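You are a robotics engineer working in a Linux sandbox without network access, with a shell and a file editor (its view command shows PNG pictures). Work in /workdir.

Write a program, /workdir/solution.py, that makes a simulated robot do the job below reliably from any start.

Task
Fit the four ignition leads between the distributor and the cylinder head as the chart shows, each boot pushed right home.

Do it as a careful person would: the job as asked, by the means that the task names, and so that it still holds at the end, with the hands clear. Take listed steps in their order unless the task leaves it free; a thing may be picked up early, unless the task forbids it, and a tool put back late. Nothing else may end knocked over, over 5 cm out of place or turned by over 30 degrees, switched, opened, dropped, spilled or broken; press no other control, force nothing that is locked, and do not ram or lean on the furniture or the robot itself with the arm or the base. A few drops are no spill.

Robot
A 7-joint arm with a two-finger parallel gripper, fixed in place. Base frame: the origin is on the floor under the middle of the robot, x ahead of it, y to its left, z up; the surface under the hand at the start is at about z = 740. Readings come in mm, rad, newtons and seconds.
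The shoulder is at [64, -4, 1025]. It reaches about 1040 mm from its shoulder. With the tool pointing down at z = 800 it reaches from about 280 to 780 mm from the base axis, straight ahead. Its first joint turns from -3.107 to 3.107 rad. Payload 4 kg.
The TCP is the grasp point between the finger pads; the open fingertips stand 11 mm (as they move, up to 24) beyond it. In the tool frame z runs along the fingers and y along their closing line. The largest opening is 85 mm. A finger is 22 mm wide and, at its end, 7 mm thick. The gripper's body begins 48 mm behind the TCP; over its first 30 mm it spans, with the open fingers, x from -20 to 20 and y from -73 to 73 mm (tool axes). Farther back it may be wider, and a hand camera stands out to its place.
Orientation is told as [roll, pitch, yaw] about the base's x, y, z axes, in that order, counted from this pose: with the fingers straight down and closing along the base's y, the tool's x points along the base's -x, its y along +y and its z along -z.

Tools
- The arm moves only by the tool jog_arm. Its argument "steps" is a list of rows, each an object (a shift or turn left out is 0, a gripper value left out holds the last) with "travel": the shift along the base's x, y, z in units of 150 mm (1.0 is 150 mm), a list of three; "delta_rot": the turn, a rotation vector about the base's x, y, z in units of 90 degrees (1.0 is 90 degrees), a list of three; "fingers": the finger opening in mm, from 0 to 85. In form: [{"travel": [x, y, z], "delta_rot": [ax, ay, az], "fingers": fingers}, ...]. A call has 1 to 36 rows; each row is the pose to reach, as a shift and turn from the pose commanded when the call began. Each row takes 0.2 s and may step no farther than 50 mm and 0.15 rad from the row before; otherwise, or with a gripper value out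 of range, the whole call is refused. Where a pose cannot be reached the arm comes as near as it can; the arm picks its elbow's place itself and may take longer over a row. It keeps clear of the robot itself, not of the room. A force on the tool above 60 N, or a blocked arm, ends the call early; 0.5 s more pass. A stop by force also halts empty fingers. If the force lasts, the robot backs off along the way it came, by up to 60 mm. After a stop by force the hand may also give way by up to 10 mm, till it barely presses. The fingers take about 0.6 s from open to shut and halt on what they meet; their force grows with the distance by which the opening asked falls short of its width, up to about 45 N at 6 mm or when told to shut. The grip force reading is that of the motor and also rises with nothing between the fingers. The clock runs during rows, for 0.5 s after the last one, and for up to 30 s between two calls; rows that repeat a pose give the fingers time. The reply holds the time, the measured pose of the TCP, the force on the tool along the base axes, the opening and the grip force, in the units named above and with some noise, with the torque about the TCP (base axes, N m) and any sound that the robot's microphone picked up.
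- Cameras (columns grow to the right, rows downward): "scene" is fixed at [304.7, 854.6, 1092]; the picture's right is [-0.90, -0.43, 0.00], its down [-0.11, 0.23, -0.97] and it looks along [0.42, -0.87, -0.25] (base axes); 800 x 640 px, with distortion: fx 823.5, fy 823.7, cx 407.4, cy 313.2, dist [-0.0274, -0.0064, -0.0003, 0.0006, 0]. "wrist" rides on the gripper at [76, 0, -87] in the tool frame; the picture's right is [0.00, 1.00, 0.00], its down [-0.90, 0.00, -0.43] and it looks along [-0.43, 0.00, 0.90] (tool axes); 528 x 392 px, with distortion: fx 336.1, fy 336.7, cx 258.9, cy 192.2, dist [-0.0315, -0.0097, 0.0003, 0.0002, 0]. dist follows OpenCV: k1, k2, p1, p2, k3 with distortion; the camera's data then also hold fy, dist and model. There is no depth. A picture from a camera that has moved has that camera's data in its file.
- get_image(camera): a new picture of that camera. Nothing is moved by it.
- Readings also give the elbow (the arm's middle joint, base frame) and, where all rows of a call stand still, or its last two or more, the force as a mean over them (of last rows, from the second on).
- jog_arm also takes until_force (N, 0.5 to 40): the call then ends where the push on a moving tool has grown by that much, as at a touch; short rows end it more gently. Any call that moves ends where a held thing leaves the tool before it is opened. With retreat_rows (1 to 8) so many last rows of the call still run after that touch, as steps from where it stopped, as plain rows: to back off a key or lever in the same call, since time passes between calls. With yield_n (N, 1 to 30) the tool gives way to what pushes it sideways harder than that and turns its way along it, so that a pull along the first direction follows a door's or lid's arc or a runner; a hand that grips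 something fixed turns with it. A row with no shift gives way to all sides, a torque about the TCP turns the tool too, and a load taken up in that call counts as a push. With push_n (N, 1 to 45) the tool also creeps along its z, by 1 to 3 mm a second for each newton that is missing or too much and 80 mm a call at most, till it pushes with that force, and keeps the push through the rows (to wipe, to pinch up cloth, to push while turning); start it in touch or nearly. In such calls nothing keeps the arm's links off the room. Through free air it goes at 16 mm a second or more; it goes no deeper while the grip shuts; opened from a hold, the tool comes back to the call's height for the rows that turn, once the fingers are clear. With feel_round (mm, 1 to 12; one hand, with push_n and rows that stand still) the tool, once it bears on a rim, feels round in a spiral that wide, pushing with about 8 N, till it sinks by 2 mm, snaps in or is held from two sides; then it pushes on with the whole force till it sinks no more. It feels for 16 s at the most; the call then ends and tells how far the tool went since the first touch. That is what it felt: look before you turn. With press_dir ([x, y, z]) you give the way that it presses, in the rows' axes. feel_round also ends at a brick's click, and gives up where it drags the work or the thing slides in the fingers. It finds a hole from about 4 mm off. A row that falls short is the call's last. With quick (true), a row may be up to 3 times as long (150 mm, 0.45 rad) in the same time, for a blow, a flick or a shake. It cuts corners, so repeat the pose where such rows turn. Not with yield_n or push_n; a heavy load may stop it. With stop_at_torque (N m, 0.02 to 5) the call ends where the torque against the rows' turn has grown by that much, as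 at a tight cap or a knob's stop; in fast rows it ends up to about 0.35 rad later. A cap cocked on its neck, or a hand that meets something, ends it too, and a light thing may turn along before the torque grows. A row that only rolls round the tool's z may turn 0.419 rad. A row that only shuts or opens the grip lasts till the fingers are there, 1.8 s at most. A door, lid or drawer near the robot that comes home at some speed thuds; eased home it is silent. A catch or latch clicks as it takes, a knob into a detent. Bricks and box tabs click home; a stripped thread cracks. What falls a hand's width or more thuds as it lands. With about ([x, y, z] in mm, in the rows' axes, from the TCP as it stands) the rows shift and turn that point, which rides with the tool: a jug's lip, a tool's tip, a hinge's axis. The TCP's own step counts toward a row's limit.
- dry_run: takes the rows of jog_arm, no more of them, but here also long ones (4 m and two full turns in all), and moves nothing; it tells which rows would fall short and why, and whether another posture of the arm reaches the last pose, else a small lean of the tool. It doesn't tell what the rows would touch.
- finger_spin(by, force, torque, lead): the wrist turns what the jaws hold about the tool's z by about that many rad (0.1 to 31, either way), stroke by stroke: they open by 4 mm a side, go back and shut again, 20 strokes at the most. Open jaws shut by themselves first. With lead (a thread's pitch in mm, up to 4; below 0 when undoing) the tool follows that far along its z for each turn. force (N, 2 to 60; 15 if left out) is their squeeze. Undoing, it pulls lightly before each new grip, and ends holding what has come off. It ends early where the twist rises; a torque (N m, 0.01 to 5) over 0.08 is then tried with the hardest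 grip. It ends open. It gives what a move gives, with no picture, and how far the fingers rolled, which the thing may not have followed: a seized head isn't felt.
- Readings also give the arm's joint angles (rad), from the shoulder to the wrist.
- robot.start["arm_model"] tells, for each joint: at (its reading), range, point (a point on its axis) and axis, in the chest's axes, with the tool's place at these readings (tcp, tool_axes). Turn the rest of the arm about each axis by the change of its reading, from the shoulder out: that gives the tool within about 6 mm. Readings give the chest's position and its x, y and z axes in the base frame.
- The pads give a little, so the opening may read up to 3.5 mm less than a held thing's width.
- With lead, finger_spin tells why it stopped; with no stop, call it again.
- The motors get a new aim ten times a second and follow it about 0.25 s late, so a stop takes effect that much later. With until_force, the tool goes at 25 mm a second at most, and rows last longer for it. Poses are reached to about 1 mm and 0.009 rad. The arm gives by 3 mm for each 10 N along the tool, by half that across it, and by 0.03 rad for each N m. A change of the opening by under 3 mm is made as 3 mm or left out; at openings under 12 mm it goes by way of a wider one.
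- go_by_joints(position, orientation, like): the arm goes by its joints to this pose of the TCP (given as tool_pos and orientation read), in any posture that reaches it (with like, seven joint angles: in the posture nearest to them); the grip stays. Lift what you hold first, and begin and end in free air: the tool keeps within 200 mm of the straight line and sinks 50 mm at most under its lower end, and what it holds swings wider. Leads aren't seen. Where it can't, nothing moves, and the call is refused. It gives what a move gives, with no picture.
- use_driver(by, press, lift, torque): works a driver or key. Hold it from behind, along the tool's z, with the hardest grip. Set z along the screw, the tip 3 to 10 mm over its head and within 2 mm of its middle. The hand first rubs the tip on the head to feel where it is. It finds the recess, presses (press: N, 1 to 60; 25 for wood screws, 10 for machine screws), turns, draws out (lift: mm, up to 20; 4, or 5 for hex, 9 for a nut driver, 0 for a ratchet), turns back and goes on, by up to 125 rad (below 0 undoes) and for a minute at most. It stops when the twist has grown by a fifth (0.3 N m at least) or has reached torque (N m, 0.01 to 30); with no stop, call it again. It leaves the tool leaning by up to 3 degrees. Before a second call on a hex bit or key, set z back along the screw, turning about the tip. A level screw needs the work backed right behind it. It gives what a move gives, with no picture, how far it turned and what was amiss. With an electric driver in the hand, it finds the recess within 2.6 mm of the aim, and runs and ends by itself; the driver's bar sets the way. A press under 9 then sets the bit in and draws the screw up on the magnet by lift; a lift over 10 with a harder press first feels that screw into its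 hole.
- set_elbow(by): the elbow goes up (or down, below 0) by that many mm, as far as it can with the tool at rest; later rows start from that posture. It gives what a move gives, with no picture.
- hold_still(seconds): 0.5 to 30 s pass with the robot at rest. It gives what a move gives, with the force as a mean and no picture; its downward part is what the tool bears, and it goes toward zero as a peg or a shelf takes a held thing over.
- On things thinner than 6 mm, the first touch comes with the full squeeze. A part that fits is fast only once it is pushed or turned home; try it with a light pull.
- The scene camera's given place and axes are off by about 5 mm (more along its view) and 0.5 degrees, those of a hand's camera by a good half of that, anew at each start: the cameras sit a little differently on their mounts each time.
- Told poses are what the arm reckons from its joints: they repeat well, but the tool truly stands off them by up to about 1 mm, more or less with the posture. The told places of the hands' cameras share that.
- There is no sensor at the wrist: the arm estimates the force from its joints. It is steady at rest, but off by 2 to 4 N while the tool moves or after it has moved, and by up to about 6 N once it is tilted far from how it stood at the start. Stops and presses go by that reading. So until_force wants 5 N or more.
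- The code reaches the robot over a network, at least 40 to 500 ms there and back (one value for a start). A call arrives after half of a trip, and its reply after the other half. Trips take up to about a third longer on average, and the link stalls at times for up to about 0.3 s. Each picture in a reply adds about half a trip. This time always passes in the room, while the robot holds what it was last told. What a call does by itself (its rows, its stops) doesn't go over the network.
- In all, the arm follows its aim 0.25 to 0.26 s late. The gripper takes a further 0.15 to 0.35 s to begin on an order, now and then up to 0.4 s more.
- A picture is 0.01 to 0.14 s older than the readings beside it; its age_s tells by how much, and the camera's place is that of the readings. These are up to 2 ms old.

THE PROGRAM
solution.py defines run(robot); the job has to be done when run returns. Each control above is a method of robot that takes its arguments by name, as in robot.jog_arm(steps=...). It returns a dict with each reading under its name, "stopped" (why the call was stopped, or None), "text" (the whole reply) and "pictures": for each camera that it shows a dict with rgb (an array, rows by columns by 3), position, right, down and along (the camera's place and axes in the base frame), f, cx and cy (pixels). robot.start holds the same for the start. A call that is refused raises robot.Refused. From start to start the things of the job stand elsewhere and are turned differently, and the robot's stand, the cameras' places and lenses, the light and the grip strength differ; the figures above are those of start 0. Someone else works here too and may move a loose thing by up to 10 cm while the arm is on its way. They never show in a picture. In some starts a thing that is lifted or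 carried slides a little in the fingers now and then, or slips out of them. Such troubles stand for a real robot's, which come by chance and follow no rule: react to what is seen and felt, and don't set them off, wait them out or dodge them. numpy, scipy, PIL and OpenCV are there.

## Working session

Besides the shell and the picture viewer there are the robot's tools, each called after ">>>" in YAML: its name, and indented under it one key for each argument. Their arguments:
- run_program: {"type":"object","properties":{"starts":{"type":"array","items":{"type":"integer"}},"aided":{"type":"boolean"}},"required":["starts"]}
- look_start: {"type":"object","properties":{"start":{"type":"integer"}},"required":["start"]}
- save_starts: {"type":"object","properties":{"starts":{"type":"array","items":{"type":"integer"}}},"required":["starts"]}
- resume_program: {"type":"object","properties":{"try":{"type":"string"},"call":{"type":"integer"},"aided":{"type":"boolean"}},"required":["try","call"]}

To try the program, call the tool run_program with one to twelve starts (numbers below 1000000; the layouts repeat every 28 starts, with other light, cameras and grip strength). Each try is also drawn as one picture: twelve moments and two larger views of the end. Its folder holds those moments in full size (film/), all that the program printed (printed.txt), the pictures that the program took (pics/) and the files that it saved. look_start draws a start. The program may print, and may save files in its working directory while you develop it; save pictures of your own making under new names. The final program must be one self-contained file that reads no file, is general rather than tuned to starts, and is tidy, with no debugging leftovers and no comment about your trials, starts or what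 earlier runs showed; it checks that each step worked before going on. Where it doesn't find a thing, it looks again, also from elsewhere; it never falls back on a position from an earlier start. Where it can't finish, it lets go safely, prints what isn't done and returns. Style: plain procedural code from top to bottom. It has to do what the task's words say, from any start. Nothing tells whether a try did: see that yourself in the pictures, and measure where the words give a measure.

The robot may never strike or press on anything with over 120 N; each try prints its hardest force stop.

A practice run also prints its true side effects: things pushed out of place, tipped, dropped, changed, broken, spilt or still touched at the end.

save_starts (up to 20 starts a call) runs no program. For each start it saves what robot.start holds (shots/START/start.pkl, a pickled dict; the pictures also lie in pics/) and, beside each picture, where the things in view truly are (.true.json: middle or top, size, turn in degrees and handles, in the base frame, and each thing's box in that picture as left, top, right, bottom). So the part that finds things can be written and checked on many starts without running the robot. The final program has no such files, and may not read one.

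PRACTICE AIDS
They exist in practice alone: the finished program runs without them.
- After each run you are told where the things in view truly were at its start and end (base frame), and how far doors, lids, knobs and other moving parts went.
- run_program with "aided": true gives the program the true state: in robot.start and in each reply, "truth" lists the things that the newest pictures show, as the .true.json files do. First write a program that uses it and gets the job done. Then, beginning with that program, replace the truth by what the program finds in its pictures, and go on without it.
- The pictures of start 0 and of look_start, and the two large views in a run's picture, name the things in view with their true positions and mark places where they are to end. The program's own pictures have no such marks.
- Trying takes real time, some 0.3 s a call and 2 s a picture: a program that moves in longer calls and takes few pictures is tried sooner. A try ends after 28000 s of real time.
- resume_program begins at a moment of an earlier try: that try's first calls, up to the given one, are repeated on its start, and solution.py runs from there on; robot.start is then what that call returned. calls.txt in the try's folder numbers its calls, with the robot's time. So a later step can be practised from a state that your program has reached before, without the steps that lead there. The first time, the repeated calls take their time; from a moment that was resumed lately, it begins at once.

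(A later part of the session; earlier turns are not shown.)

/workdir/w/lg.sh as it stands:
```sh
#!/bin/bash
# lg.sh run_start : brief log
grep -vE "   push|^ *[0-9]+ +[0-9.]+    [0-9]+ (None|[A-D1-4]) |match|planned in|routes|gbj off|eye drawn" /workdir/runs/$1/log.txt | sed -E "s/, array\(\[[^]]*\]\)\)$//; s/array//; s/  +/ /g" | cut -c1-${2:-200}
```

```bash
cd /workdir && python3 w/sm.py 020
```

```text
020_start42 1043.9 s 4 fitted | A@42 k55/6=1 21N | 1@115 k35/11=0 19N | D@181 k75f/6=2 26N | 2@254 k35/11=1 19N | B@321 k55/6=3 23N | 3@388 k35/11=1 26N | C@458 k35/6=4 RIM RIM RIM 28N | 4@559 k25/11=0 22N
020_start44 1088.5 s 4 fitted | A@42 k35/6=1 20N | 1@109 k35/11=1 28N short4@153 | D@181 k75f/6=1 31N h-1.2 | 2@245 k45/6=4 20N | B@315 k55/6=4 21N | 3@382 k35/11=2 21N | C@451 k35/6=3 19N | 4@517 k35/11=1 24N
020_start45 2610.9 s 3 fitted | A@39 k55/11=1 21N | 1@108 k25/11=0 RIM 28N h13.8 | 1@196 k25/11=1 refused@207 | 1@228 k25/11=3 | 1@260 k45/11=4 | 1@292 k45/11=6 | 1@324 k25/11=8 | 1@356 k65/11=10 | 1@388 k45/11=11 | 1@420 k25/11=13 refused@431 | D@452 k45/6=1 RIM 29N | 2@528 k35/11=1 23N | B@598 k55/6=3 23N | 3@665 k35/11=1 27N | C@737 k35/6=4 RIM 30N short4@794 | 4@816 k35/11=1 24N | 1@903 k25/11=1 refused@916 | 1@934 k25/11=3 | 1@966 k45/11=4 | 1@998 k45/11=6 | 1@1030 k25/11=8 | 1@1062 k65/11=10 | 1@1094 k45/11=11 | 1@1126 k25/11=13 refused@1138 | 1@1159 NOPLAN | 1@1181 NOPLAN | 1@1218 k25/11=1 refused@1231 | 1@1249 k25/11=3 | 1@1281 k45/11=4 | 1@1313 k45/11=6 | 1@1345 k25/11=8 | 1@1377 k65/11=10 | 1@1409 k45/11=11 | 1@1441 k25/11=13 refused@1453 | 1@1474 NOPLAN | 1@1496 NOPLAN
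020_start49 1067.2 s 4 fitted | A@39 k35/6=1 20N h1.2 | 1@105 k35/11=1 25N | D@178 k45/6=1 22N h-2.0 | 2@243 k45/6=4 24N | B@315 k75f/6=3 23N h3.0 | 3@380 k35/11=2 19N | C@451 k35/6=4 20N | 4@519 k35/11=1 RIM RIM 32N
020_start52 1064.8 s 4 fitted | A@42 k45/6=1 23N | 1@105 k35/11=0 18N | D@172 k55/6=1 27N | 2@237 k45/6=4 20N | B@306 k65/6=3 27N | 3@370 k35/11=1 20N | C@438 k35/6=4 19N | 4@502 k25/11=0 21N
020_start54 1056.8 s 4 fitted | A@42 k45/6=1 20N | 1@108 k35/11=0 20N | D@176 k45/6=1 28N | 2@245 k45/6=5 slid2.2 22N | B@313 k55/6=2 25N | 3@381 k25/11=1 27N | C@451 k35/6=4 RIM RIM RIM RIM RIM RIM 21N | 4@583 k35/11=1 20N
020_start57 1074.7 s 4 fitted | A@45 k35/6=1 21N | 1@111 k35/11=0 25N | D@181 k75f/6=1 26N | 2@242 k45/6=4 29N short5@284 | B@312 k75f/6=3 16N | 3@375 k25/11=1 21N | C@443 k75f/6=5 31N | 4@513 k25/11=1 28N
020_start60 1251.6 s 4 fitted | A@45 k45/6=1 18N short5@88 | 1@111 k35/11=1 24N | D@183 k35/6=1 19N | 2@246 k35/11=6 27N short10@290 short16@293 <stopped in row 2: the force on the tool @294> short13@296 <stopped in row 2: the force on the tool @297> short11@299 <stopped in row 1: the force on the tool @300> short12@302 <stopped in row 2: the force on the tool @303> short11@305 route2@305 | D@325 k35/11=0 STUCK short6@370 | 2@392 k25/6=12 slid1.5 STUCK | B@468 k75f/6=2 16N | 3@536 k35/11=2 24N | C@607 k65/6=6 17N | 4@674 k35/11=1 21N short6@717
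020_start63 978.3 s 4 fitted | A@39 k45/6=1 23N | 1@108 k35/11=1 20N | D@178 k35/6=1 RIM 36N | 2@260 k45/6=5 27N | B@332 k75f/6=3 22N | 3@398 k35/11=2 24N | C@468 k35/6=3 20N | 4@534 k35/11=1 28N
020_start64 1261.8 s 4 fitted | A@42 k45/6=1 26N | 1@116 k35/11=1 20N | D@185 k75f/6=1 21N | 2@246 k45/6=5 23N | B@316 k75f/6=3 24N | 3@383 k35/11=2 22N | C@455 k35/6=4 25N | 4@522 k35/11=1 27N
020_start75 1145.9 s 4 fitted | A@45 k35/6=1 25N | 1@111 k25/11=1 22N | D@182 k55/6=1 21N | 2@252 k45/6=4 25N | B@323 k65/6=4 RIM 25N | 3@405 NOPLAN | 3@427 k35/11=1 38N | C@507 NOPLAN SHIFT | C@546 k35/6=4 20N | 4@617 k25/11=0 25N
020_start78 1272.4 s 4 fitted | A@39 k35/6=1 31N | 1@112 k35/11=1 22N | D@182 k75f/6=1 31N | 2@245 k45/6=4 29N | B@318 k75f/6=4 | B@350 k65/6=6 35N | 3@424 k45/11=2 29N short6@469 | C@497 NOPLAN SHIFT | C@536 k35/6=4 34N | 4@611 k35/11=1 25N
```

```bash
cd /workdir && cat s/5job.py
```

```text
# ---------------------------------------------------------------- looking round

def true_err(at, d):  #D
    T = [t for t in S.get('truth') or [] if 'boot' in t['name']]  #D
    if not T: return ''  #D
    c = at - 13 * d; t = min(T, key=lambda t: length(np.array(t['centre']) - c))  #D
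    tilt = np.degrees(np.arccos(-d[2]))  #D
    return 'ERR %s tilt %.0f/%s yaw %.0f/%s' % (c - t['centre'], tilt, t.get('tilt'), (bearing(d) + 90) % 180, t.get('yaw'))  #D
#D
#D
def locate_engine(robot):
    """Finds the distributor and the head, then measures their sockets and the camera's mount from close by."""
    p, R, _, _ = arm_poses(np.array([[0.0, 0.0, 0.0, 1.35, 0.0, 0.9, 0.0]]))
    down = turned(turn_onto(R[0] @ LENS_AXES[:, 2], -UP)) @ R[0]
    for x, y in ((540, 0), (540, 150), (540, -150), (430, 0), (620, 0)):
        go_to(robot, solve_arm(REST_POSTURE[None], np.array([x, y, BENCH_Z + 320]), down, 20)[0][0])
        views = [take_view(robot)]
        score, S['origin'], S['yaw'] = find_engine(views[0])
        log('engine', score, S['origin'], S['yaw'], posture_now())  #D
        if score > 0.55:
            for *eye, roll in ((70, -150, 220, 90), (-50, -60, 210, 130), (90, 0, 250, 0), (-50, 60, 210, -130), (70, 150, 220, -90)):
                views.append(look(robot, on_bench(*eye), on_bench(70, 0, 60), (roll - 20, roll, roll + 20)))
            if calibrate([v for v in views if v], S['origin'], S['yaw']):
                return True
    return False


def read_chart(robot):
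    """The chart as the scene camera shows it, or else the wrist camera from one of several places; or None."""
    chart = chart_in(as_view(robot.start['pictures']['scene']))
    for eye in ((0, 0, 420), (0, 150, 400), (0, -150, 400), (-40, 0, 380)):
        view = None if chart else look(robot, on_bench(*eye), on_bench(284, 0, 170), range(0, 360, 30))
        chart = chart or view and chart_in(view)
    return chart


def note_empty(name):
    S['plugged'].pop(name, None)
    S['home'].discard(name)


def survey(robot, side=0):
    """Notes the boots and cables on the whole bench, or on the engine and one side; tells whether it could look."""
    zigzag = 20 - 85 * (-1) ** (np.arange(7) + len(S['misses']))
    stations = [(x, y) for x, y in zip(zigzag, np.linspace(-310, 310, 7)) if y * side > -150]
    if on_side(pose_now()[0]) > 0 if side == 0 else side < 0:
        stations.reverse()
    set_fingers(robot, WIDE)
    views = [look(robot, on_bench(x, y, 410), on_bench(45 + 0.2 * x, 0.9 * y)) for x, y in stations]
    views = [v for v in views if v]
    if len(views) < 2:
        return False
    t0 = time.process_time()  #D
    for name in SOCKETS:
        bare = bareness(views, name)
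        if bare > 0.55:
            note_empty(name)
        elif bare < 0.42:
            S['plugged'].setdefault(name, 2.0)
    S['boots'] = read_bench(views)
    log('survey', [v['n'] for v in views], '%.1fs' % (time.process_time() - t0), list(S['fill'].values()))  #D
    for i, b in enumerate(S['boots']): log('  ', i, b['socket'], b['at'] - S['origin'], b['d'], '%.2f' % b.get('score', 1), len(b['cable']), '%.2f' % b.get('link', -1), [j for j, o in enumerate(S['boots']) if o is b['mate']], true_err(b['at'], b['d']))  #D
    return True


def measure_boot(robot, boot, near):
    """Looks at a boot closely from two sides and corrects its pose; gives the views, or None if it isn't there."""
    target = middle(boot)
    choices = []
    for rise in np.radians((35, 50, 65)):
        for about in range(0, 360, 30):
            back = np.cos(rise) * heading(about) + np.sin(rise) * UP
            if solid_gap(target + np.arange(25, 200, 8.0)[:, None] * back).min() > 12:
                Q, cost = eye_postures(target + 215 * back, target, near, range(0, 360, 30))
                if len(Q):
                    choices.append((Q[np.argmin(cost)], cost.min(), np.cross(back, boot['d'])))
    pairs = [(a, b) for a in choices for b in choices if a is not b]
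    if not pairs:
        return None
    pair = min(pairs, key=lambda c: c[0][1] + 1.05 * c[1][1] - 8 * min(length(np.cross(c[0][2], c[1][2])), 0.8))
    views = [take_view(robot) for q, _, _ in pair if travel(robot, q)]
    at, d = fit_boot(views, boot['at'], boot['d'], (6.0, 0.3))
    score = boot_score(views, at[None], d[None])[0]  #D
    log('measure', [v['n'] for v in views], 'q %.2f' % length(np.cross(pair[0][2], pair[1][2])), at - boot['at'], d - boot['d'], '%.2f' % score, at, d, true_err(at, d))  #D
    if len(views) < 2 or min(outline_match(v, at, d) for v in views) < 0.3:
        return None
    boot['at'], boot['d'] = at, d
    return views


# ---------------------------------------------------------------- handling a lead

def close_on(robot, plan, pose):
    """Feels its way to the gripping pose, down to the bench if that is near, and shuts the fingers there."""
    hold = plan['hold']
    gap = (pose[0] + hand_model(plan['width'])[0] @ pose[1].T)[:, 2].min() - BENCH_Z
    deep = backed(pose, hold, 0, -gap - 0.8) if -2 < gap < 2.5 else pose
    if move(robot, [backed(pose, hold, 3)], step=5, until_force=8) and move(robot, [deep] * 2):
        log('at', pose_now()[0] - pose[0], force_now())  #D
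        set_fingers(robot, 0)
        log('shut', S['reply']['grip_width'], S['reply']['gripper_force'], pose_now()[0] - pose[0], force_now())  #D


def approach(robot, plan):
    """Brings the open fingers to just short of the planned grip; tells whether they arrived."""
    set_fingers(robot, plan['width'])
    stops = [backed(plan['pose'], plan['hold'], distance) for distance in (45, 22)]
    return travel(robot, plan['posture']) and move(robot, stops, step=15)


def holding():
    return SHUT - 3 < S['reply']['grip_width'] < SHUT + 2.5


def pick(robot, plan, views):
    """Grips the planned boot after a last look at it; gives its place in the hand, or None."""
    boot, hold = plan['boot'], plan['hold']
    view = take_view(robot)
    at, d = fit_boot(views + [view], boot['at'], boot['d'], (3.0, 0.1), (2.5, 1.5))
    log('pre', view['n'], at - boot['at'], d - boot['d'], true_err(at, d))  #D
    if outline_match(view, at, d) > 0.35:
        close_on(robot, plan, hold_pose(hold, at, d, plan['pose'][1] @ hold['out']))
    p, R = pose_now()
    return dict(hold, at=(at - p) @ R * (1, 0, 1), d=unit(d @ R * (1, 0, 1))) if holding() else None


def carry(robot, way):
    """Takes what is held along a way, but stops where its cable pulls; tells whether it arrived."""
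    return move(robot, way, step=16, turn=0.1, until_force=12)


def rise(robot):
    travel(robot, raised(posture_now(), max(BENCH_Z + 270 - pose_now()[0][2], 10)))


def let_go(robot, hold, width=AJAR):
    """Opens the fingers and lifts the hand off, sidestepping if a cable catches it; gives a view of what it left."""
    pose = pose_now()
    set_fingers(robot, width)
    move(robot, [backed(pose, hold, 25)], step=8)
    view = take_view(robot)
    p, R = backed(pose, hold, 45)
    move(robot, [(p, R)], step=15)
    for aside in np.outer((0, 50, -50, 90, -90), R[:, 1]):
        way = between([(p, R), (p + aside, R), (p + aside + 70 * UP, R)], 15, 1)
        if aside.any() and hand_room(*stacked(way), width).min() < 0:
            continue
        if move(robot, way, until_force=8):
            break
        robot.get_image(camera='scene'); S['calls'] += 1  #D
        move(robot, [(p, R)], step=15)
    rise(robot)
    return view


def put_back(robot, plan):
    """Retraces the planned way with whatever is still held, and lets go where it was picked."""
    rows = between([backed(plan['pose'], plan['hold'], 0, 3)] * 2 + plan['way'], 16, 0.1)
    (p, R), (here, axes) = stacked(rows), pose_now()
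    nearest = np.argmin(length(p - here) + 100 * length(turn_of(R @ axes.T)))
    if S['reply']['grip_width'] > 2:
        move(robot, rows[nearest::-1])
    if S['reply']['grip_width'] > 2:
        let_go(robot, plan['hold'], plan['width'])
    else:
        rise(robot)


def shift_lead(robot, boots):
    """Lays a loose lead out beside the engine, where its boots are easy to take."""
    plan = plan_shift(boots)
    S['misses'].append(plan and plan['pose'])
    if not plan or not approach(robot, plan):
        return rise(robot)
    take_view(robot)  #D
    close_on(robot, plan, plan['pose'])
    if not 2 < S['reply']['grip_width'] < SHUT + 2.5:
        let_go(robot, plan['hold'], plan['width'])
    elif carry(robot, plan['way']):
        let_go(robot, plan['hold'])
    else:
        put_back(robot, plan)


# ---------------------------------------------------------------- pushing a boot home

def seen_in_hand(robot, hold):
    """The held boot's shoulder and direction in the tool frame; its tilt shows only from the cable's side."""
    view = take_view(robot)
    p, R = pose_now()
    doubt = (3.0, 0.3 if hold['kind'][1] else 0.03)
    at, d = fit_boot([view], p + R @ hold['at'], R @ hold['d'], doubt, (5.0, 3.0, 2.5, 1.5, 1.5))
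    log('hand', view['n'], (at - p) @ R - hold['at'], d @ R - hold['d'], S['reply']['grip_width'], true_err(p + R @ hold['at'], R @ hold['d']))  #D
    return (at - p) @ R, d @ R


def after_sliding(robot, hold):
    """The hold, corrected by how far the boot is seen to have slid in the fingers."""
    at, d = seen_in_hand(robot, hold)
    if length(at - hold['seen'][0]) < 1 and length(d - hold['seen'][1]) < 0.035:
        return hold
    return dict(hold, at=hold['at'] + at - hold['seen'][0], d=unit(hold['d'] + d - hold['seen'][1]), seen=(at, d))


def shoulder_height(hold, name):
    p, R = pose_now()
    return (p + R @ hold['at'] - S['sockets'][name])[2]


def ease_off(robot, rest):
    """Takes the load off the held boot."""
    for _ in range(6):
        push = force_now() - rest
        if length(push) < 4:
            break
        nudge(robot, np.clip(push * (0.2, 0.2, 0.4), -10, 10))


def wiggle(robot):
    """Rocks the held boot once round, so that its pin doesn't bind."""
    circle = [1.3 * heading(angle) for angle in range(0, 361, 45)] + [np.zeros(3)] * 2
    jog(robot, [{'travel': (shift / 150).tolist()} for shift in circle])


def press(robot, hold, name, rest):
    """Pushes the boot straight down, giving way sideways; tells whether it went 'home', met the 'rim' or 'stuck'."""
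    snaps, outcome = S['snaps'], 'stuck'
    push = shift = np.zeros(3)
    for _ in range(30):
        shift = np.r_[0.2 * push[:2] + 0.5 * shift[:2], -3.0] if push[2] > 2 else -3.0 * UP
        stopped = nudge(robot, shift)['stopped']
        push, height = force_now() - rest, shoulder_height(hold, name)
        log('   push', shift, push, 'sh', pose_now()[0] + pose_now()[1] @ hold['at'] - S['sockets'][name], S['reply']['grip_width'])  #D
        if push[2] > 18 and height > 9.5:
            outcome = 'rim'
        elif push[2] > 30 and S['snaps'] == snaps:
            wiggle(robot)
            log('   push wiggled', force_now() - rest, 'sh', pose_now()[0] + pose_now()[1] @ hold['at'] - S['sockets'][name])  #D
        if outcome == 'rim' or S['snaps'] > snaps or push[2] > 49 or height < -6 or stopped:
            break
    if S['snaps'] > snaps:
        nudge(robot, -np.clip(0.75 * (42 - push[2]), 1, 7) * UP)
        log('   push last', force_now() - rest, shoulder_height(hold, name))  #D
    ease_off(robot, rest)
    log('press', name, 'home' if S['snaps'] > snaps else outcome, force_now() - rest)  #D
    return 'home' if S['snaps'] > snaps else outcome


def tipped(hold, degrees):
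    """The hold with the boot turned between the pads, its pin toward the hand."""
    swing = turned(np.radians(degrees) * unit(np.cross(hold['d'], hold['out'])))
    return dict(hold, at=hold['at'] + BODY / 2 * (swing @ hold['d'] - hold['d']), d=swing @ hold['d'])


def plug_in(robot, hold, name):
    """Sets the held boot over its socket and presses it in, trying round the spot if it meets the rim."""
    socket, lean = S['sockets'][name], unit(pose_now()[1] @ hold['out'] * (1, 1, 0))
    for tilt, aside in ((0, 0), (4.5, 0), (-4.5, 0), (9, 0), (0, 2), (0, -2), (14, 0), (-9, 0), (-14, 0)):
        hold = after_sliding(robot, hold)
        guess = tipped(hold, tilt)
        hover = hold_pose(guess, socket + aside * np.cross(UP, lean) + HOVER * UP, -UP, lean)
        if not (move(robot, [hover] * 2, step=6) and holding()):
            break
        nudge(robot, -3 * UP)
        rest = force_now()
        outcome = press(robot, guess, name, rest)
        if outcome == 'stuck' and holding():
            fresh = make_hold(*hold['kind'][:2], 9.0)
            set_fingers(robot, NARROW)
            move(robot, [hold_pose(fresh, socket + 5 * UP, -UP, lean)] * 2, step=6)
            set_fingers(robot, 0)
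            outcome = press(robot, fresh, name, rest) if holding() else 'stuck'
        if outcome != 'rim':
            return outcome
        move(robot, [hover] * 2, step=6)
    return 'rim'


# ---------------------------------------------------------------- the job

def boots_for(name):
    """The boots that may go into a socket: the one that stands in it, its lead's free end, or else any loose lead's."""
    root = S['partner'][name]
    if name in S['plugged']:
        boots = [b for b in S['boots'] if b['socket'] == name]
    else:
        boots = [b for b in S['boots'] if not b['socket']]
    return [b for b in boots if (b['mate'] and b['mate']['socket']) == (root if root in S['plugged'] else None)]


def seat_boot(robot, plan, hold, name):
    """Takes the held boot to its socket unless it stands there already, pushes it home and notes how it sits."""
    hold['seen'] = seen_in_hand(robot, hold)
    if name in S['plugged'] and name not in S['home'] and len(S['misses']) % 3:
        outcome = press(robot, hold, name, np.zeros(3))
    else:
        note_empty(name)
        arrived = carry(robot, plan['way'])
        robot.get_image(camera='scene'); S['calls'] += 1  #D
        if S['reply']['grip_width'] < 2:
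            S['misses'].pop()
        outcome = plug_in(robot, hold, name) if arrived and holding() else 'rim'
    if outcome == 'rim':
        return put_back(robot, plan)
    height = standing_height(let_go(robot, hold), name)
    log('seated', name, outcome, height)  #D
    robot.get_image(camera='scene'); S['calls'] += 1  #D
    S['plugged'][name] = max(height, 0)
    if height < (3.5 if outcome == 'home' else 1.5):
        S['plugged'][name] = 0
        S['home'].add(name)
        S['misses'].clear()


def fit_end(robot, name):
    """One try to fit a boot in a socket; a loose lead that lies awkwardly is only laid out for the next try."""
    boots = boots_for(name)
    loose = not {name, S['partner'][name]} & set(S['plugged'])
    limit = min(6 + 4 * len(S['misses']), 16) if loose else 14
    plan = plan_fit(boots, name, limit)
    if loose and not plan:
        return shift_lead(robot, boots)
    miss = plan and plan['pose']
    views = plan and measure_boot(robot, plan['boot'], plan['posture'])
    plan = views and plan_fit([plan['boot']], name, limit + 3)
    S['misses'].append(plan['pose'] if plan else miss)
    if not plan or not approach(robot, plan):
        return rise(robot)
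    hold = pick(robot, plan, views)
    if not hold:
        return let_go(robot, plan['hold'], plan['width'])
    stops = S['stops']
    seat_boot(robot, plan, hold, name)
    if S['stops'] > stops:
        # A tug on the cable can lift its boots, so both have to be pressed again.
        S['home'] -= {name, S['partner'][name]}


def fit_lead(robot, letter):
    """Fits the lead from a distributor socket to its cylinder, one end after the other, in up to ten tries."""
    ends = (letter, S['partner'][letter])
    S['misses'].clear()
    for _ in range(10):
        if S['home'].issuperset(ends):
            break
        if not survey(robot, free_side(letter) if letter in S['plugged'] and not S['misses'] else 0):
            continue
        name, other = sorted(ends, key=lambda end: (end in S['home'], end in S['plugged']))
        if len(S['misses']) % 4 == 3 and other in S['plugged'] and name not in S['plugged']:
            # The free end can't be had: the fitted end is taken out, so that the lead is laid anew.
            name = other
        log('=====', name, len(S['misses']))  #D
        fit_end(robot, name)


def run(robot):
    S.update(reply=robot.start, arm=read_arm(robot.start), mount=np.zeros(6), hands={}, snaps=0, stops=0,
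             boots=[], plugged={}, home=set(), misses=[])
    if not locate_engine(robot):
        print('Not done: the distributor and the cylinder head were not found; no lead is fitted.')
        return
    chart = read_chart(robot)
    if not chart:
        print('Not done: the chart could not be read; no lead is fitted.')
        return
    S['partner'] = {**chart, **{digit: letter for letter, digit in chart.items()}}
    for _ in range(3):
        for letter in sorted(chart, key=chart.get):
            fit_lead(robot, letter)
        survey(robot)
        if len(S['home']) == len(SOCKETS):
            break
    for letter, digit in sorted(chart.items()):
        print(f'Lead {letter}-{digit} is fitted.' if S['home'] >= {letter, digit} else f'Not done: lead {letter}-{digit}.')
```

```bash
cd /workdir && bash w/lg.sh 020_start45 200 | head -90
```

```text
 3 9.7 engine 0.8128 [542. 8. 740.] 0.0 [-0.05 0.12 -0.06 1.78 0.02 0.79 -0.02]
 18 36.9 calib [-1.81 -1.84 4.86 3.8 -0.35 -2.94 3.07 2.07 0.04 -0.2 0. 0. -0.02] 44 44
 18 36.9 chart ['C', 'B', 'A', 'D'] ['1', '2', '3', '4'] [3 2 0 1] 0.8084742 0.59456366 1.0
 39 72.5 survey [7, 8, 9, 10, 11, 12, 13] 2.7s [0.81, 0.79, 0.8, 0.78, 0.82, 0.79, 0.8, 0.81]
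 39 72.5 ===== A 0
 39 72.5 plan A 1262 3 ('kind (45, False, 5.8) w 28 grip 0.40 static 0.56 carry 0.00 strain 0.16 about -61 swing [565. 97. 740.] lean 300', ([768.7 , 189.08, 746.81])
 49 93.7 measure [14, 15] q 0.88 [ 0.05 0.29 -0.31] [ 0. -0. 0.01] 0.79 [768.76 189.37 746.5 ] [ 0.97 0. -0.24] ERR [ 0.13 0.31 -0.41] tilt 76/77 yaw 90/62.0
 49 93.7 plan A 248 1 ('kind (55, False, 11.0) w 28 grip 0.30 static 0.98 carry 0.00 strain 0.04 about -90 swing [553. 126. 740.] lean 270', ([768.76, 189.37, 746.5 ])
 56 105.3 pre 16 [-0.11 -0.12 0.11] [ 0. -0. 0.] ERR [ 0.01 0.25 -0.34] tilt 76/77 yaw 90/62.0
 58 108.4 at [ 0.29 0.04 -0.92] [-1.5 0.8 3.8]
 59 110.3 shut 14.8 48.5 [ 0.29 0.24 -0.42] [-1.3 0.6 4.4]
 61 111.4 hand 17 [-0.35 0.23 -0.2 ] [ 0. 0. -0.] 14.8 ERR [ 0.01 0.55 -0.34] tilt 76/77 yaw 90/63.0
 63 142.6 short [-0.72 -0.31 -1.92] [-0. 0. 0.01] [-0.33 1. 0.16 1.42 -0.97 1.45 -0.61]
 66 144.0 hand 18 [-0.18 0.2 -0.1 ] [ 0. -0. -0.] 14.8 ERR [0.33 0.28 0.36] tilt 0/1 yaw 160/-66.0
 78 157.2 jog: None snap [ 0.6 -1.2 21.3]
 83 162.8 press A home [2.4 1.1 0.8]
 90 173.3 seated A home 0.0
108 198.6 survey [20, 21, 22, 23, 24] 1.7s [0.28, 0.74, 0.77, 0.81, 0.81, 0.77, 0.8, 0.85]
108 198.6 ===== 1 0
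108 198.6 plan 1 1463 6 ('kind (25, False, 11.0) w 28 grip 0.10 static 0.22 carry 0.00 strain 0.06 about -9 swing -52.0 lean 90', ([578.27, 209.28, 753.64])
114 212.5 measure [25, 26] q 0.83 [ 0.12 -0.6 -0.18] [ 0.01 -0.01 -0. ] 0.77 [578.39 208.67 753.47] [ 0.12 0.54 -0.84] ERR [-0.19 -0.28 0.34] tilt 33/33 yaw 167/-47.0
114 212.5 plan 1 1469 6 ('kind (25, False, 11.0) w 28 grip 0.10 static 0.22 carry 0.00 strain 0.06 about -7 swing -52.0 lean 90', ([578.39, 208.67, 753.47])
119 220.8 pre 27 [-0.04 0.05 0.13] [-0.01 0. 0. ] ERR [-0.09 -0.27 0.46] tilt 33/33 yaw 168/-47.0
121 223.8 at [-0.67 0.11 0.38] [-0.6 0.5 -0.9]
122 225.3 shut 14.8 48.5 [-0.77 0.41 0.48] [ 0. 0. -0.5]
124 226.4 hand 28 [0.08 0.31 0.05] [ 0. 0. -0.] 14.8 ERR [ 0.17 -0.33 0.33] tilt 33/37 yaw 169/-52.0
128 239.2 hand 29 [0.15 0.34 0.09] [ 0. 0. -0.] 14.8 ERR [ 0.19 -0.23 -0.32] tilt 0/4 yaw 163/-66.0
141 253.9 press 1 rim [ 2.4 -0.9 2.9]
144 256.5 hand 30 [ 0.05 -0. 0.03] [ 0. 0. -0.] 14.8 ERR [ 0.13 -0.35 -0.05] tilt 0/4 yaw 120/-66.0
159 273.1 jog: None snap [ 1.1 1.6 28.3]
166 281.0 press 1 home [2.1 0.3 1.1]
173 291.4 seated 1 home 13.75
196 324.4 survey [32, 33, 34, 35, 36, 37, 38] 3.2s [0.36, 0.76, 0.7, 0.71, 0.18, 0.83, 0.78, 0.77]
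196 324.4 ===== 1 1
196 324.4 plan 1 2499 6 ('kind (25, False, 11.0) w 28 grip 0.10 static 0.69 carry 0.00 strain 0.11 about -0 swing 0.0 lean 90', ([674.43, 111.63, 816.18])
206 350.2 measure [39, 40] q 0.67 [-1.47 1.22 0.27] [-0.1 0.12 0.01] 0.06 [672.96 112.85 816.45] [-0.1 0.12 -0.99] ERR [ 0.22 -0.75 14.29] tilt 9/1 yaw 38/-67.0
207 351.7 refused [ 0.95 0.92 1.03 0.97 -0.19 1.5 1.08] [ 1.84 0.41 1.4 1.93 -0.39 0.54 0.22]
228 384.2 survey [41, 42, 43, 44, 45, 46, 47] 2.5s [0.24, 0.81, 0.8, 0.78, 0.22, 0.77, 0.79, 0.8]
228 384.2 ===== 1 2
228 384.2 plan 1 2485 13 ('kind (25, False, 11.0) w 28 grip 1.60 static 2.72 carry 0.00 strain 0.08 about -20 swing 0.0 lean 90', ([674.43, 111.63, 816.18])
238 408.2 measure [48, 49] q 0.67 [-1.16 1.52 0.29] [-0.08 0.18 0.02] 0.03 [673.27 113.15 816.46] [-0.08 0.18 -0.98] ERR [ 0.36 -1.2 14.2 ] tilt 12/1 yaw 25/-67.0
260 440.2 survey [50, 51, 52, 53, 54, 55, 56] 2.7s [0.36, 0.78, 0.66, 0.72, 0.19, 0.83, 0.78, 0.77]
260 440.2 ===== 1 3
260 440.2 plan 1 2491 16 ('kind (45, False, 11.0) w 28 grip 3.00 static 4.42 carry 0.00 strain 0.06 about -5 swing 0.0 lean 105', ([674.43, 111.63, 816.18])
270 465.6 measure [57, 58] q 0.67 [-1.36 1.22 0.21] [-0.09 0.12 0.01] 0.07 [673.07 112.85 816.38] [-0.09 0.12 -0.99] ERR [ 0.23 -0.73 14.23] tilt 9/1 yaw 36/-67.0
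292 499.0 survey [59, 60, 61, 62, 63, 64, 65] 3.2s [0.24, 0.81, 0.8, 0.79, 0.22, 0.77, 0.79, 0.81]
292 499.0 ===== 1 4
292 499.0 plan 1 2469 14 ('kind (45, False, 11.0) w 28 grip 4.50 static 5.40 carry 0.00 strain 0.74 about 15 swing 0.0 lean 105', ([674.43, 111.63, 816.18])
302 524.5 measure [66, 67] q 0.67 [-0.44 1.05 0.1 ] [0.01 0.12 0.01] 0.07 [673.99 112.69 816.28] [ 0.01 0.12 -0.99] ERR [-0.12 -0.87 14.18] tilt 7/1 yaw 176/-67.0
324 556.7 survey [68, 69, 70, 71, 72, 73, 74] 2.9s [0.36, 0.76, 0.73, 0.72, 0.19, 0.83, 0.78, 0.76]
324 556.7 ===== 1 5
324 556.7 plan 1 2483 15 ('kind (25, False, 11.0) w 28 grip 6.10 static 7.92 carry 0.00 strain 0.07 about -40 swing 0.0 lean 90', ([674.43, 111.63, 816.18])
334 582.1 measure [75, 76] q 0.67 [-1.25 1.17 0.2 ] [-0.08 0.12 0.01] 0.06 [673.17 112.8 816.38] [-0.08 0.12 -0.99] ERR [ 0.25 -0.8 14.24] tilt 9/1 yaw 34/-67.0
356 615.6 survey [77, 78, 79, 80, 81, 82, 83] 2.4s [0.24, 0.81, 0.81, 0.79, 0.22, 0.78, 0.8, 0.81]
356 615.6 ===== 1 6
356 615.6 plan 1 2429 15 ('kind (65, False, 11.0) w 28 grip 8.10 static 9.52 carry 0.00 strain 0.06 about -5 swing 0.0 lean 105', ([674.43, 111.63, 816.18])
366 639.4 measure [84, 85] q 0.67 [-2.47 1.21 0.36] [-0.16 0.13 0.02] 0.06 [671.96 112.84 816.53] [-0.16 0.13 -0.98] ERR [ 0.05 -0.81 14.26] tilt 12/1 yaw 52/-67.0
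388 670.6 survey [86, 87, 88, 89, 90, 91, 92] 2.5s [0.35, 0.76, 0.69, 0.72, 0.19, 0.83, 0.78, 0.77]
388 670.6 ===== 1 7
388 670.6 plan 1 2194 18 ('kind (45, False, 11.0) w 28 grip 9.00 static 11.12 carry 0.00 strain 0.06 about -25 swing 0.0 lean 105', ([674.43, 111.63, 816.18])
398 695.3 measure [93, 94] q 0.67 [-0.27 1.02 0.09] [0.01 0.12 0.01] 0.07 [674.16 112.65 816.27] [ 0.01 0.12 -0.99] ERR [ 0.04 -0.89 14.17] tilt 7/1 yaw 175/-67.0
420 728.7 survey [95, 96, 97, 98, 99, 100, 101] 2.6s [0.23, 0.81, 0.8, 0.79, 0.22, 0.78, 0.79, 0.81]
420 728.7 ===== 1 8
420 728.7 plan 1 1734 23 ('kind (25, False, 11.0) w 28 grip 12.10 static 12.69 carry 0.00 strain 0.11 about -0 swing 0.0 lean 90', ([674.43, 111.63, 816.18])
430 752.7 measure [102, 103] q 0.67 [-2.18 0.93 0.44] [-0.17 0.13 0.02] 0.06 [672.24 112.56 816.61] [-0.17 0.13 -0.98] ERR [ 0.44 -1.09 14.32] tilt 12/1 yaw 53/-67.0
431 754.4 refused [ 0.93 0.9 0.96 0.96 -0.14 1.5 1.04] [ 1.81 0.36 1.33 1.93 -0.27 0.52 0.12]
452 786.0 survey [104, 105, 106, 107, 108, 109, 110] 2.3s [0.24, 0.81, 0.81, 0.79, 0.22, 0.78, 0.8, 0.81]
452 786.0 ===== D 0
452 786.0 plan D 924 9 ('kind (45, False, 5.8) w 28 grip 0.40 static 0.86 carry 0.00 strain 0.39 about 70 swing [475. -26. 740.] lean 60', ([ 787.82, -205.24, 747.7 ])
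458 799.2 measure [111, 112] q 0.87 [ 0.46 0.07 -1.2 ] [-0. -0.01 -0.02] 1.00 [ 788.29 -205.17 746.5 ] [ 0.98 -0.19 -0.02] ERR [ 0.52 0.25 -0.26] tilt 89/90 yaw 79/80.0
458 799.2 plan D 188 3 ('kind (45, False, 5.8) w 28 grip 0.40 static 0.86 carry 0.00 strain 0.44 about 71 swing [475. -26. 740.] lean 60', ([ 788.29, -205.17, 746.5 ])
463 806.4 pre 113 [0.03 0.32 0. ] [ 0. 0. -0.01] ERR [ 0.54 0.53 -0.12] tilt 88/90 yaw 79/80.0
465 809.2 at [ 0.19 -0.33 -1.27] [-1.7 0.2 4.7]
466 810.5 shut 14.8 48.8 [ 0.69 1.77 -0.97] [-0.9 0.6 6.1]
468 811.7 hand 114 [-0.11 -0.08 -0.1 ] [ 0. -0. -0.] 14.8 ERR [-0.12 0.3 -0.12] tilt 88/90 yaw 80/81.0
470 846.7 short [-1.1 -2.05 -2.09] [ 0. -0. -0.] [ 0.83 1.26 1.13 1.15 -0.36 1.63 1.15]
473 848.1 hand 115 [-0.1 -0.2 -0.06] [ 0. -0. -0.] 14.8 ERR [-0.45 0.16 0.14] tilt 0/2 yaw 150/82.0
482 858.2 press D rim [-0.3 -0.4 0.9]
485 860.8 hand 116 [-0.25 -0.1 -0.14] [ 0. -0. -0.] 14.8 ERR [ 0.04 -0.36 -0.55] tilt 0/2 yaw 150/82.0
498 875.0 jog: None snap [-1.2 3.4 29.3]
503 880.8 press D home [ 1.8 -0.2 0.8]
510 891.1 seated D home -0.5
528 917.8 survey [118, 119, 120, 121, 122] 1.7s [0.29, 0.78, 0.8, 0.29, 0.29, 0.72, 0.79, 0.8]
528 917.8 ===== 2 0
528 917.8 plan 2 995 9 ('kind (35, False, 11.0) w 28 grip 0.00 static 0.76 carry 0.21 strain 0.21 about 10 swing 81.0 lean 285', ([ 556.73, -171.59, 753.55])
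534 932.2 measure [123, 124] q 0.82 [-0.1 -0.33 0. ] [ 0.01 -0.01 0.01] 0.96 [ 556.63 -171.92 753.55] [ 0.05 -0.52 -0.85] ERR [-0.07 -0.15 -0.38] tilt 32/32 yaw 6/173.0
534 932.2 plan 2 1015 9 ('kind (35, False, 11.0) w 28 grip 0.00 static 0.76 carry 0.22 strain 0.21 about 9 swing 81.0 lean 285', ([ 556.63, -171.92, 753.55])
539 939.7 pre 125 [-0.06 0. 0.02] [-0. 0. -0.] ERR [-0.11 -0.16 -0.35] tilt 32/32 yaw 6/173.0
541 942.5 at [ 0.14 -0.33 0.05] [-0.2 -1.1 0. ]
542 943.8 shut 15.7 48.3 [ 0.14 -0.33 0.05] [ 0. -1. 0.]
```

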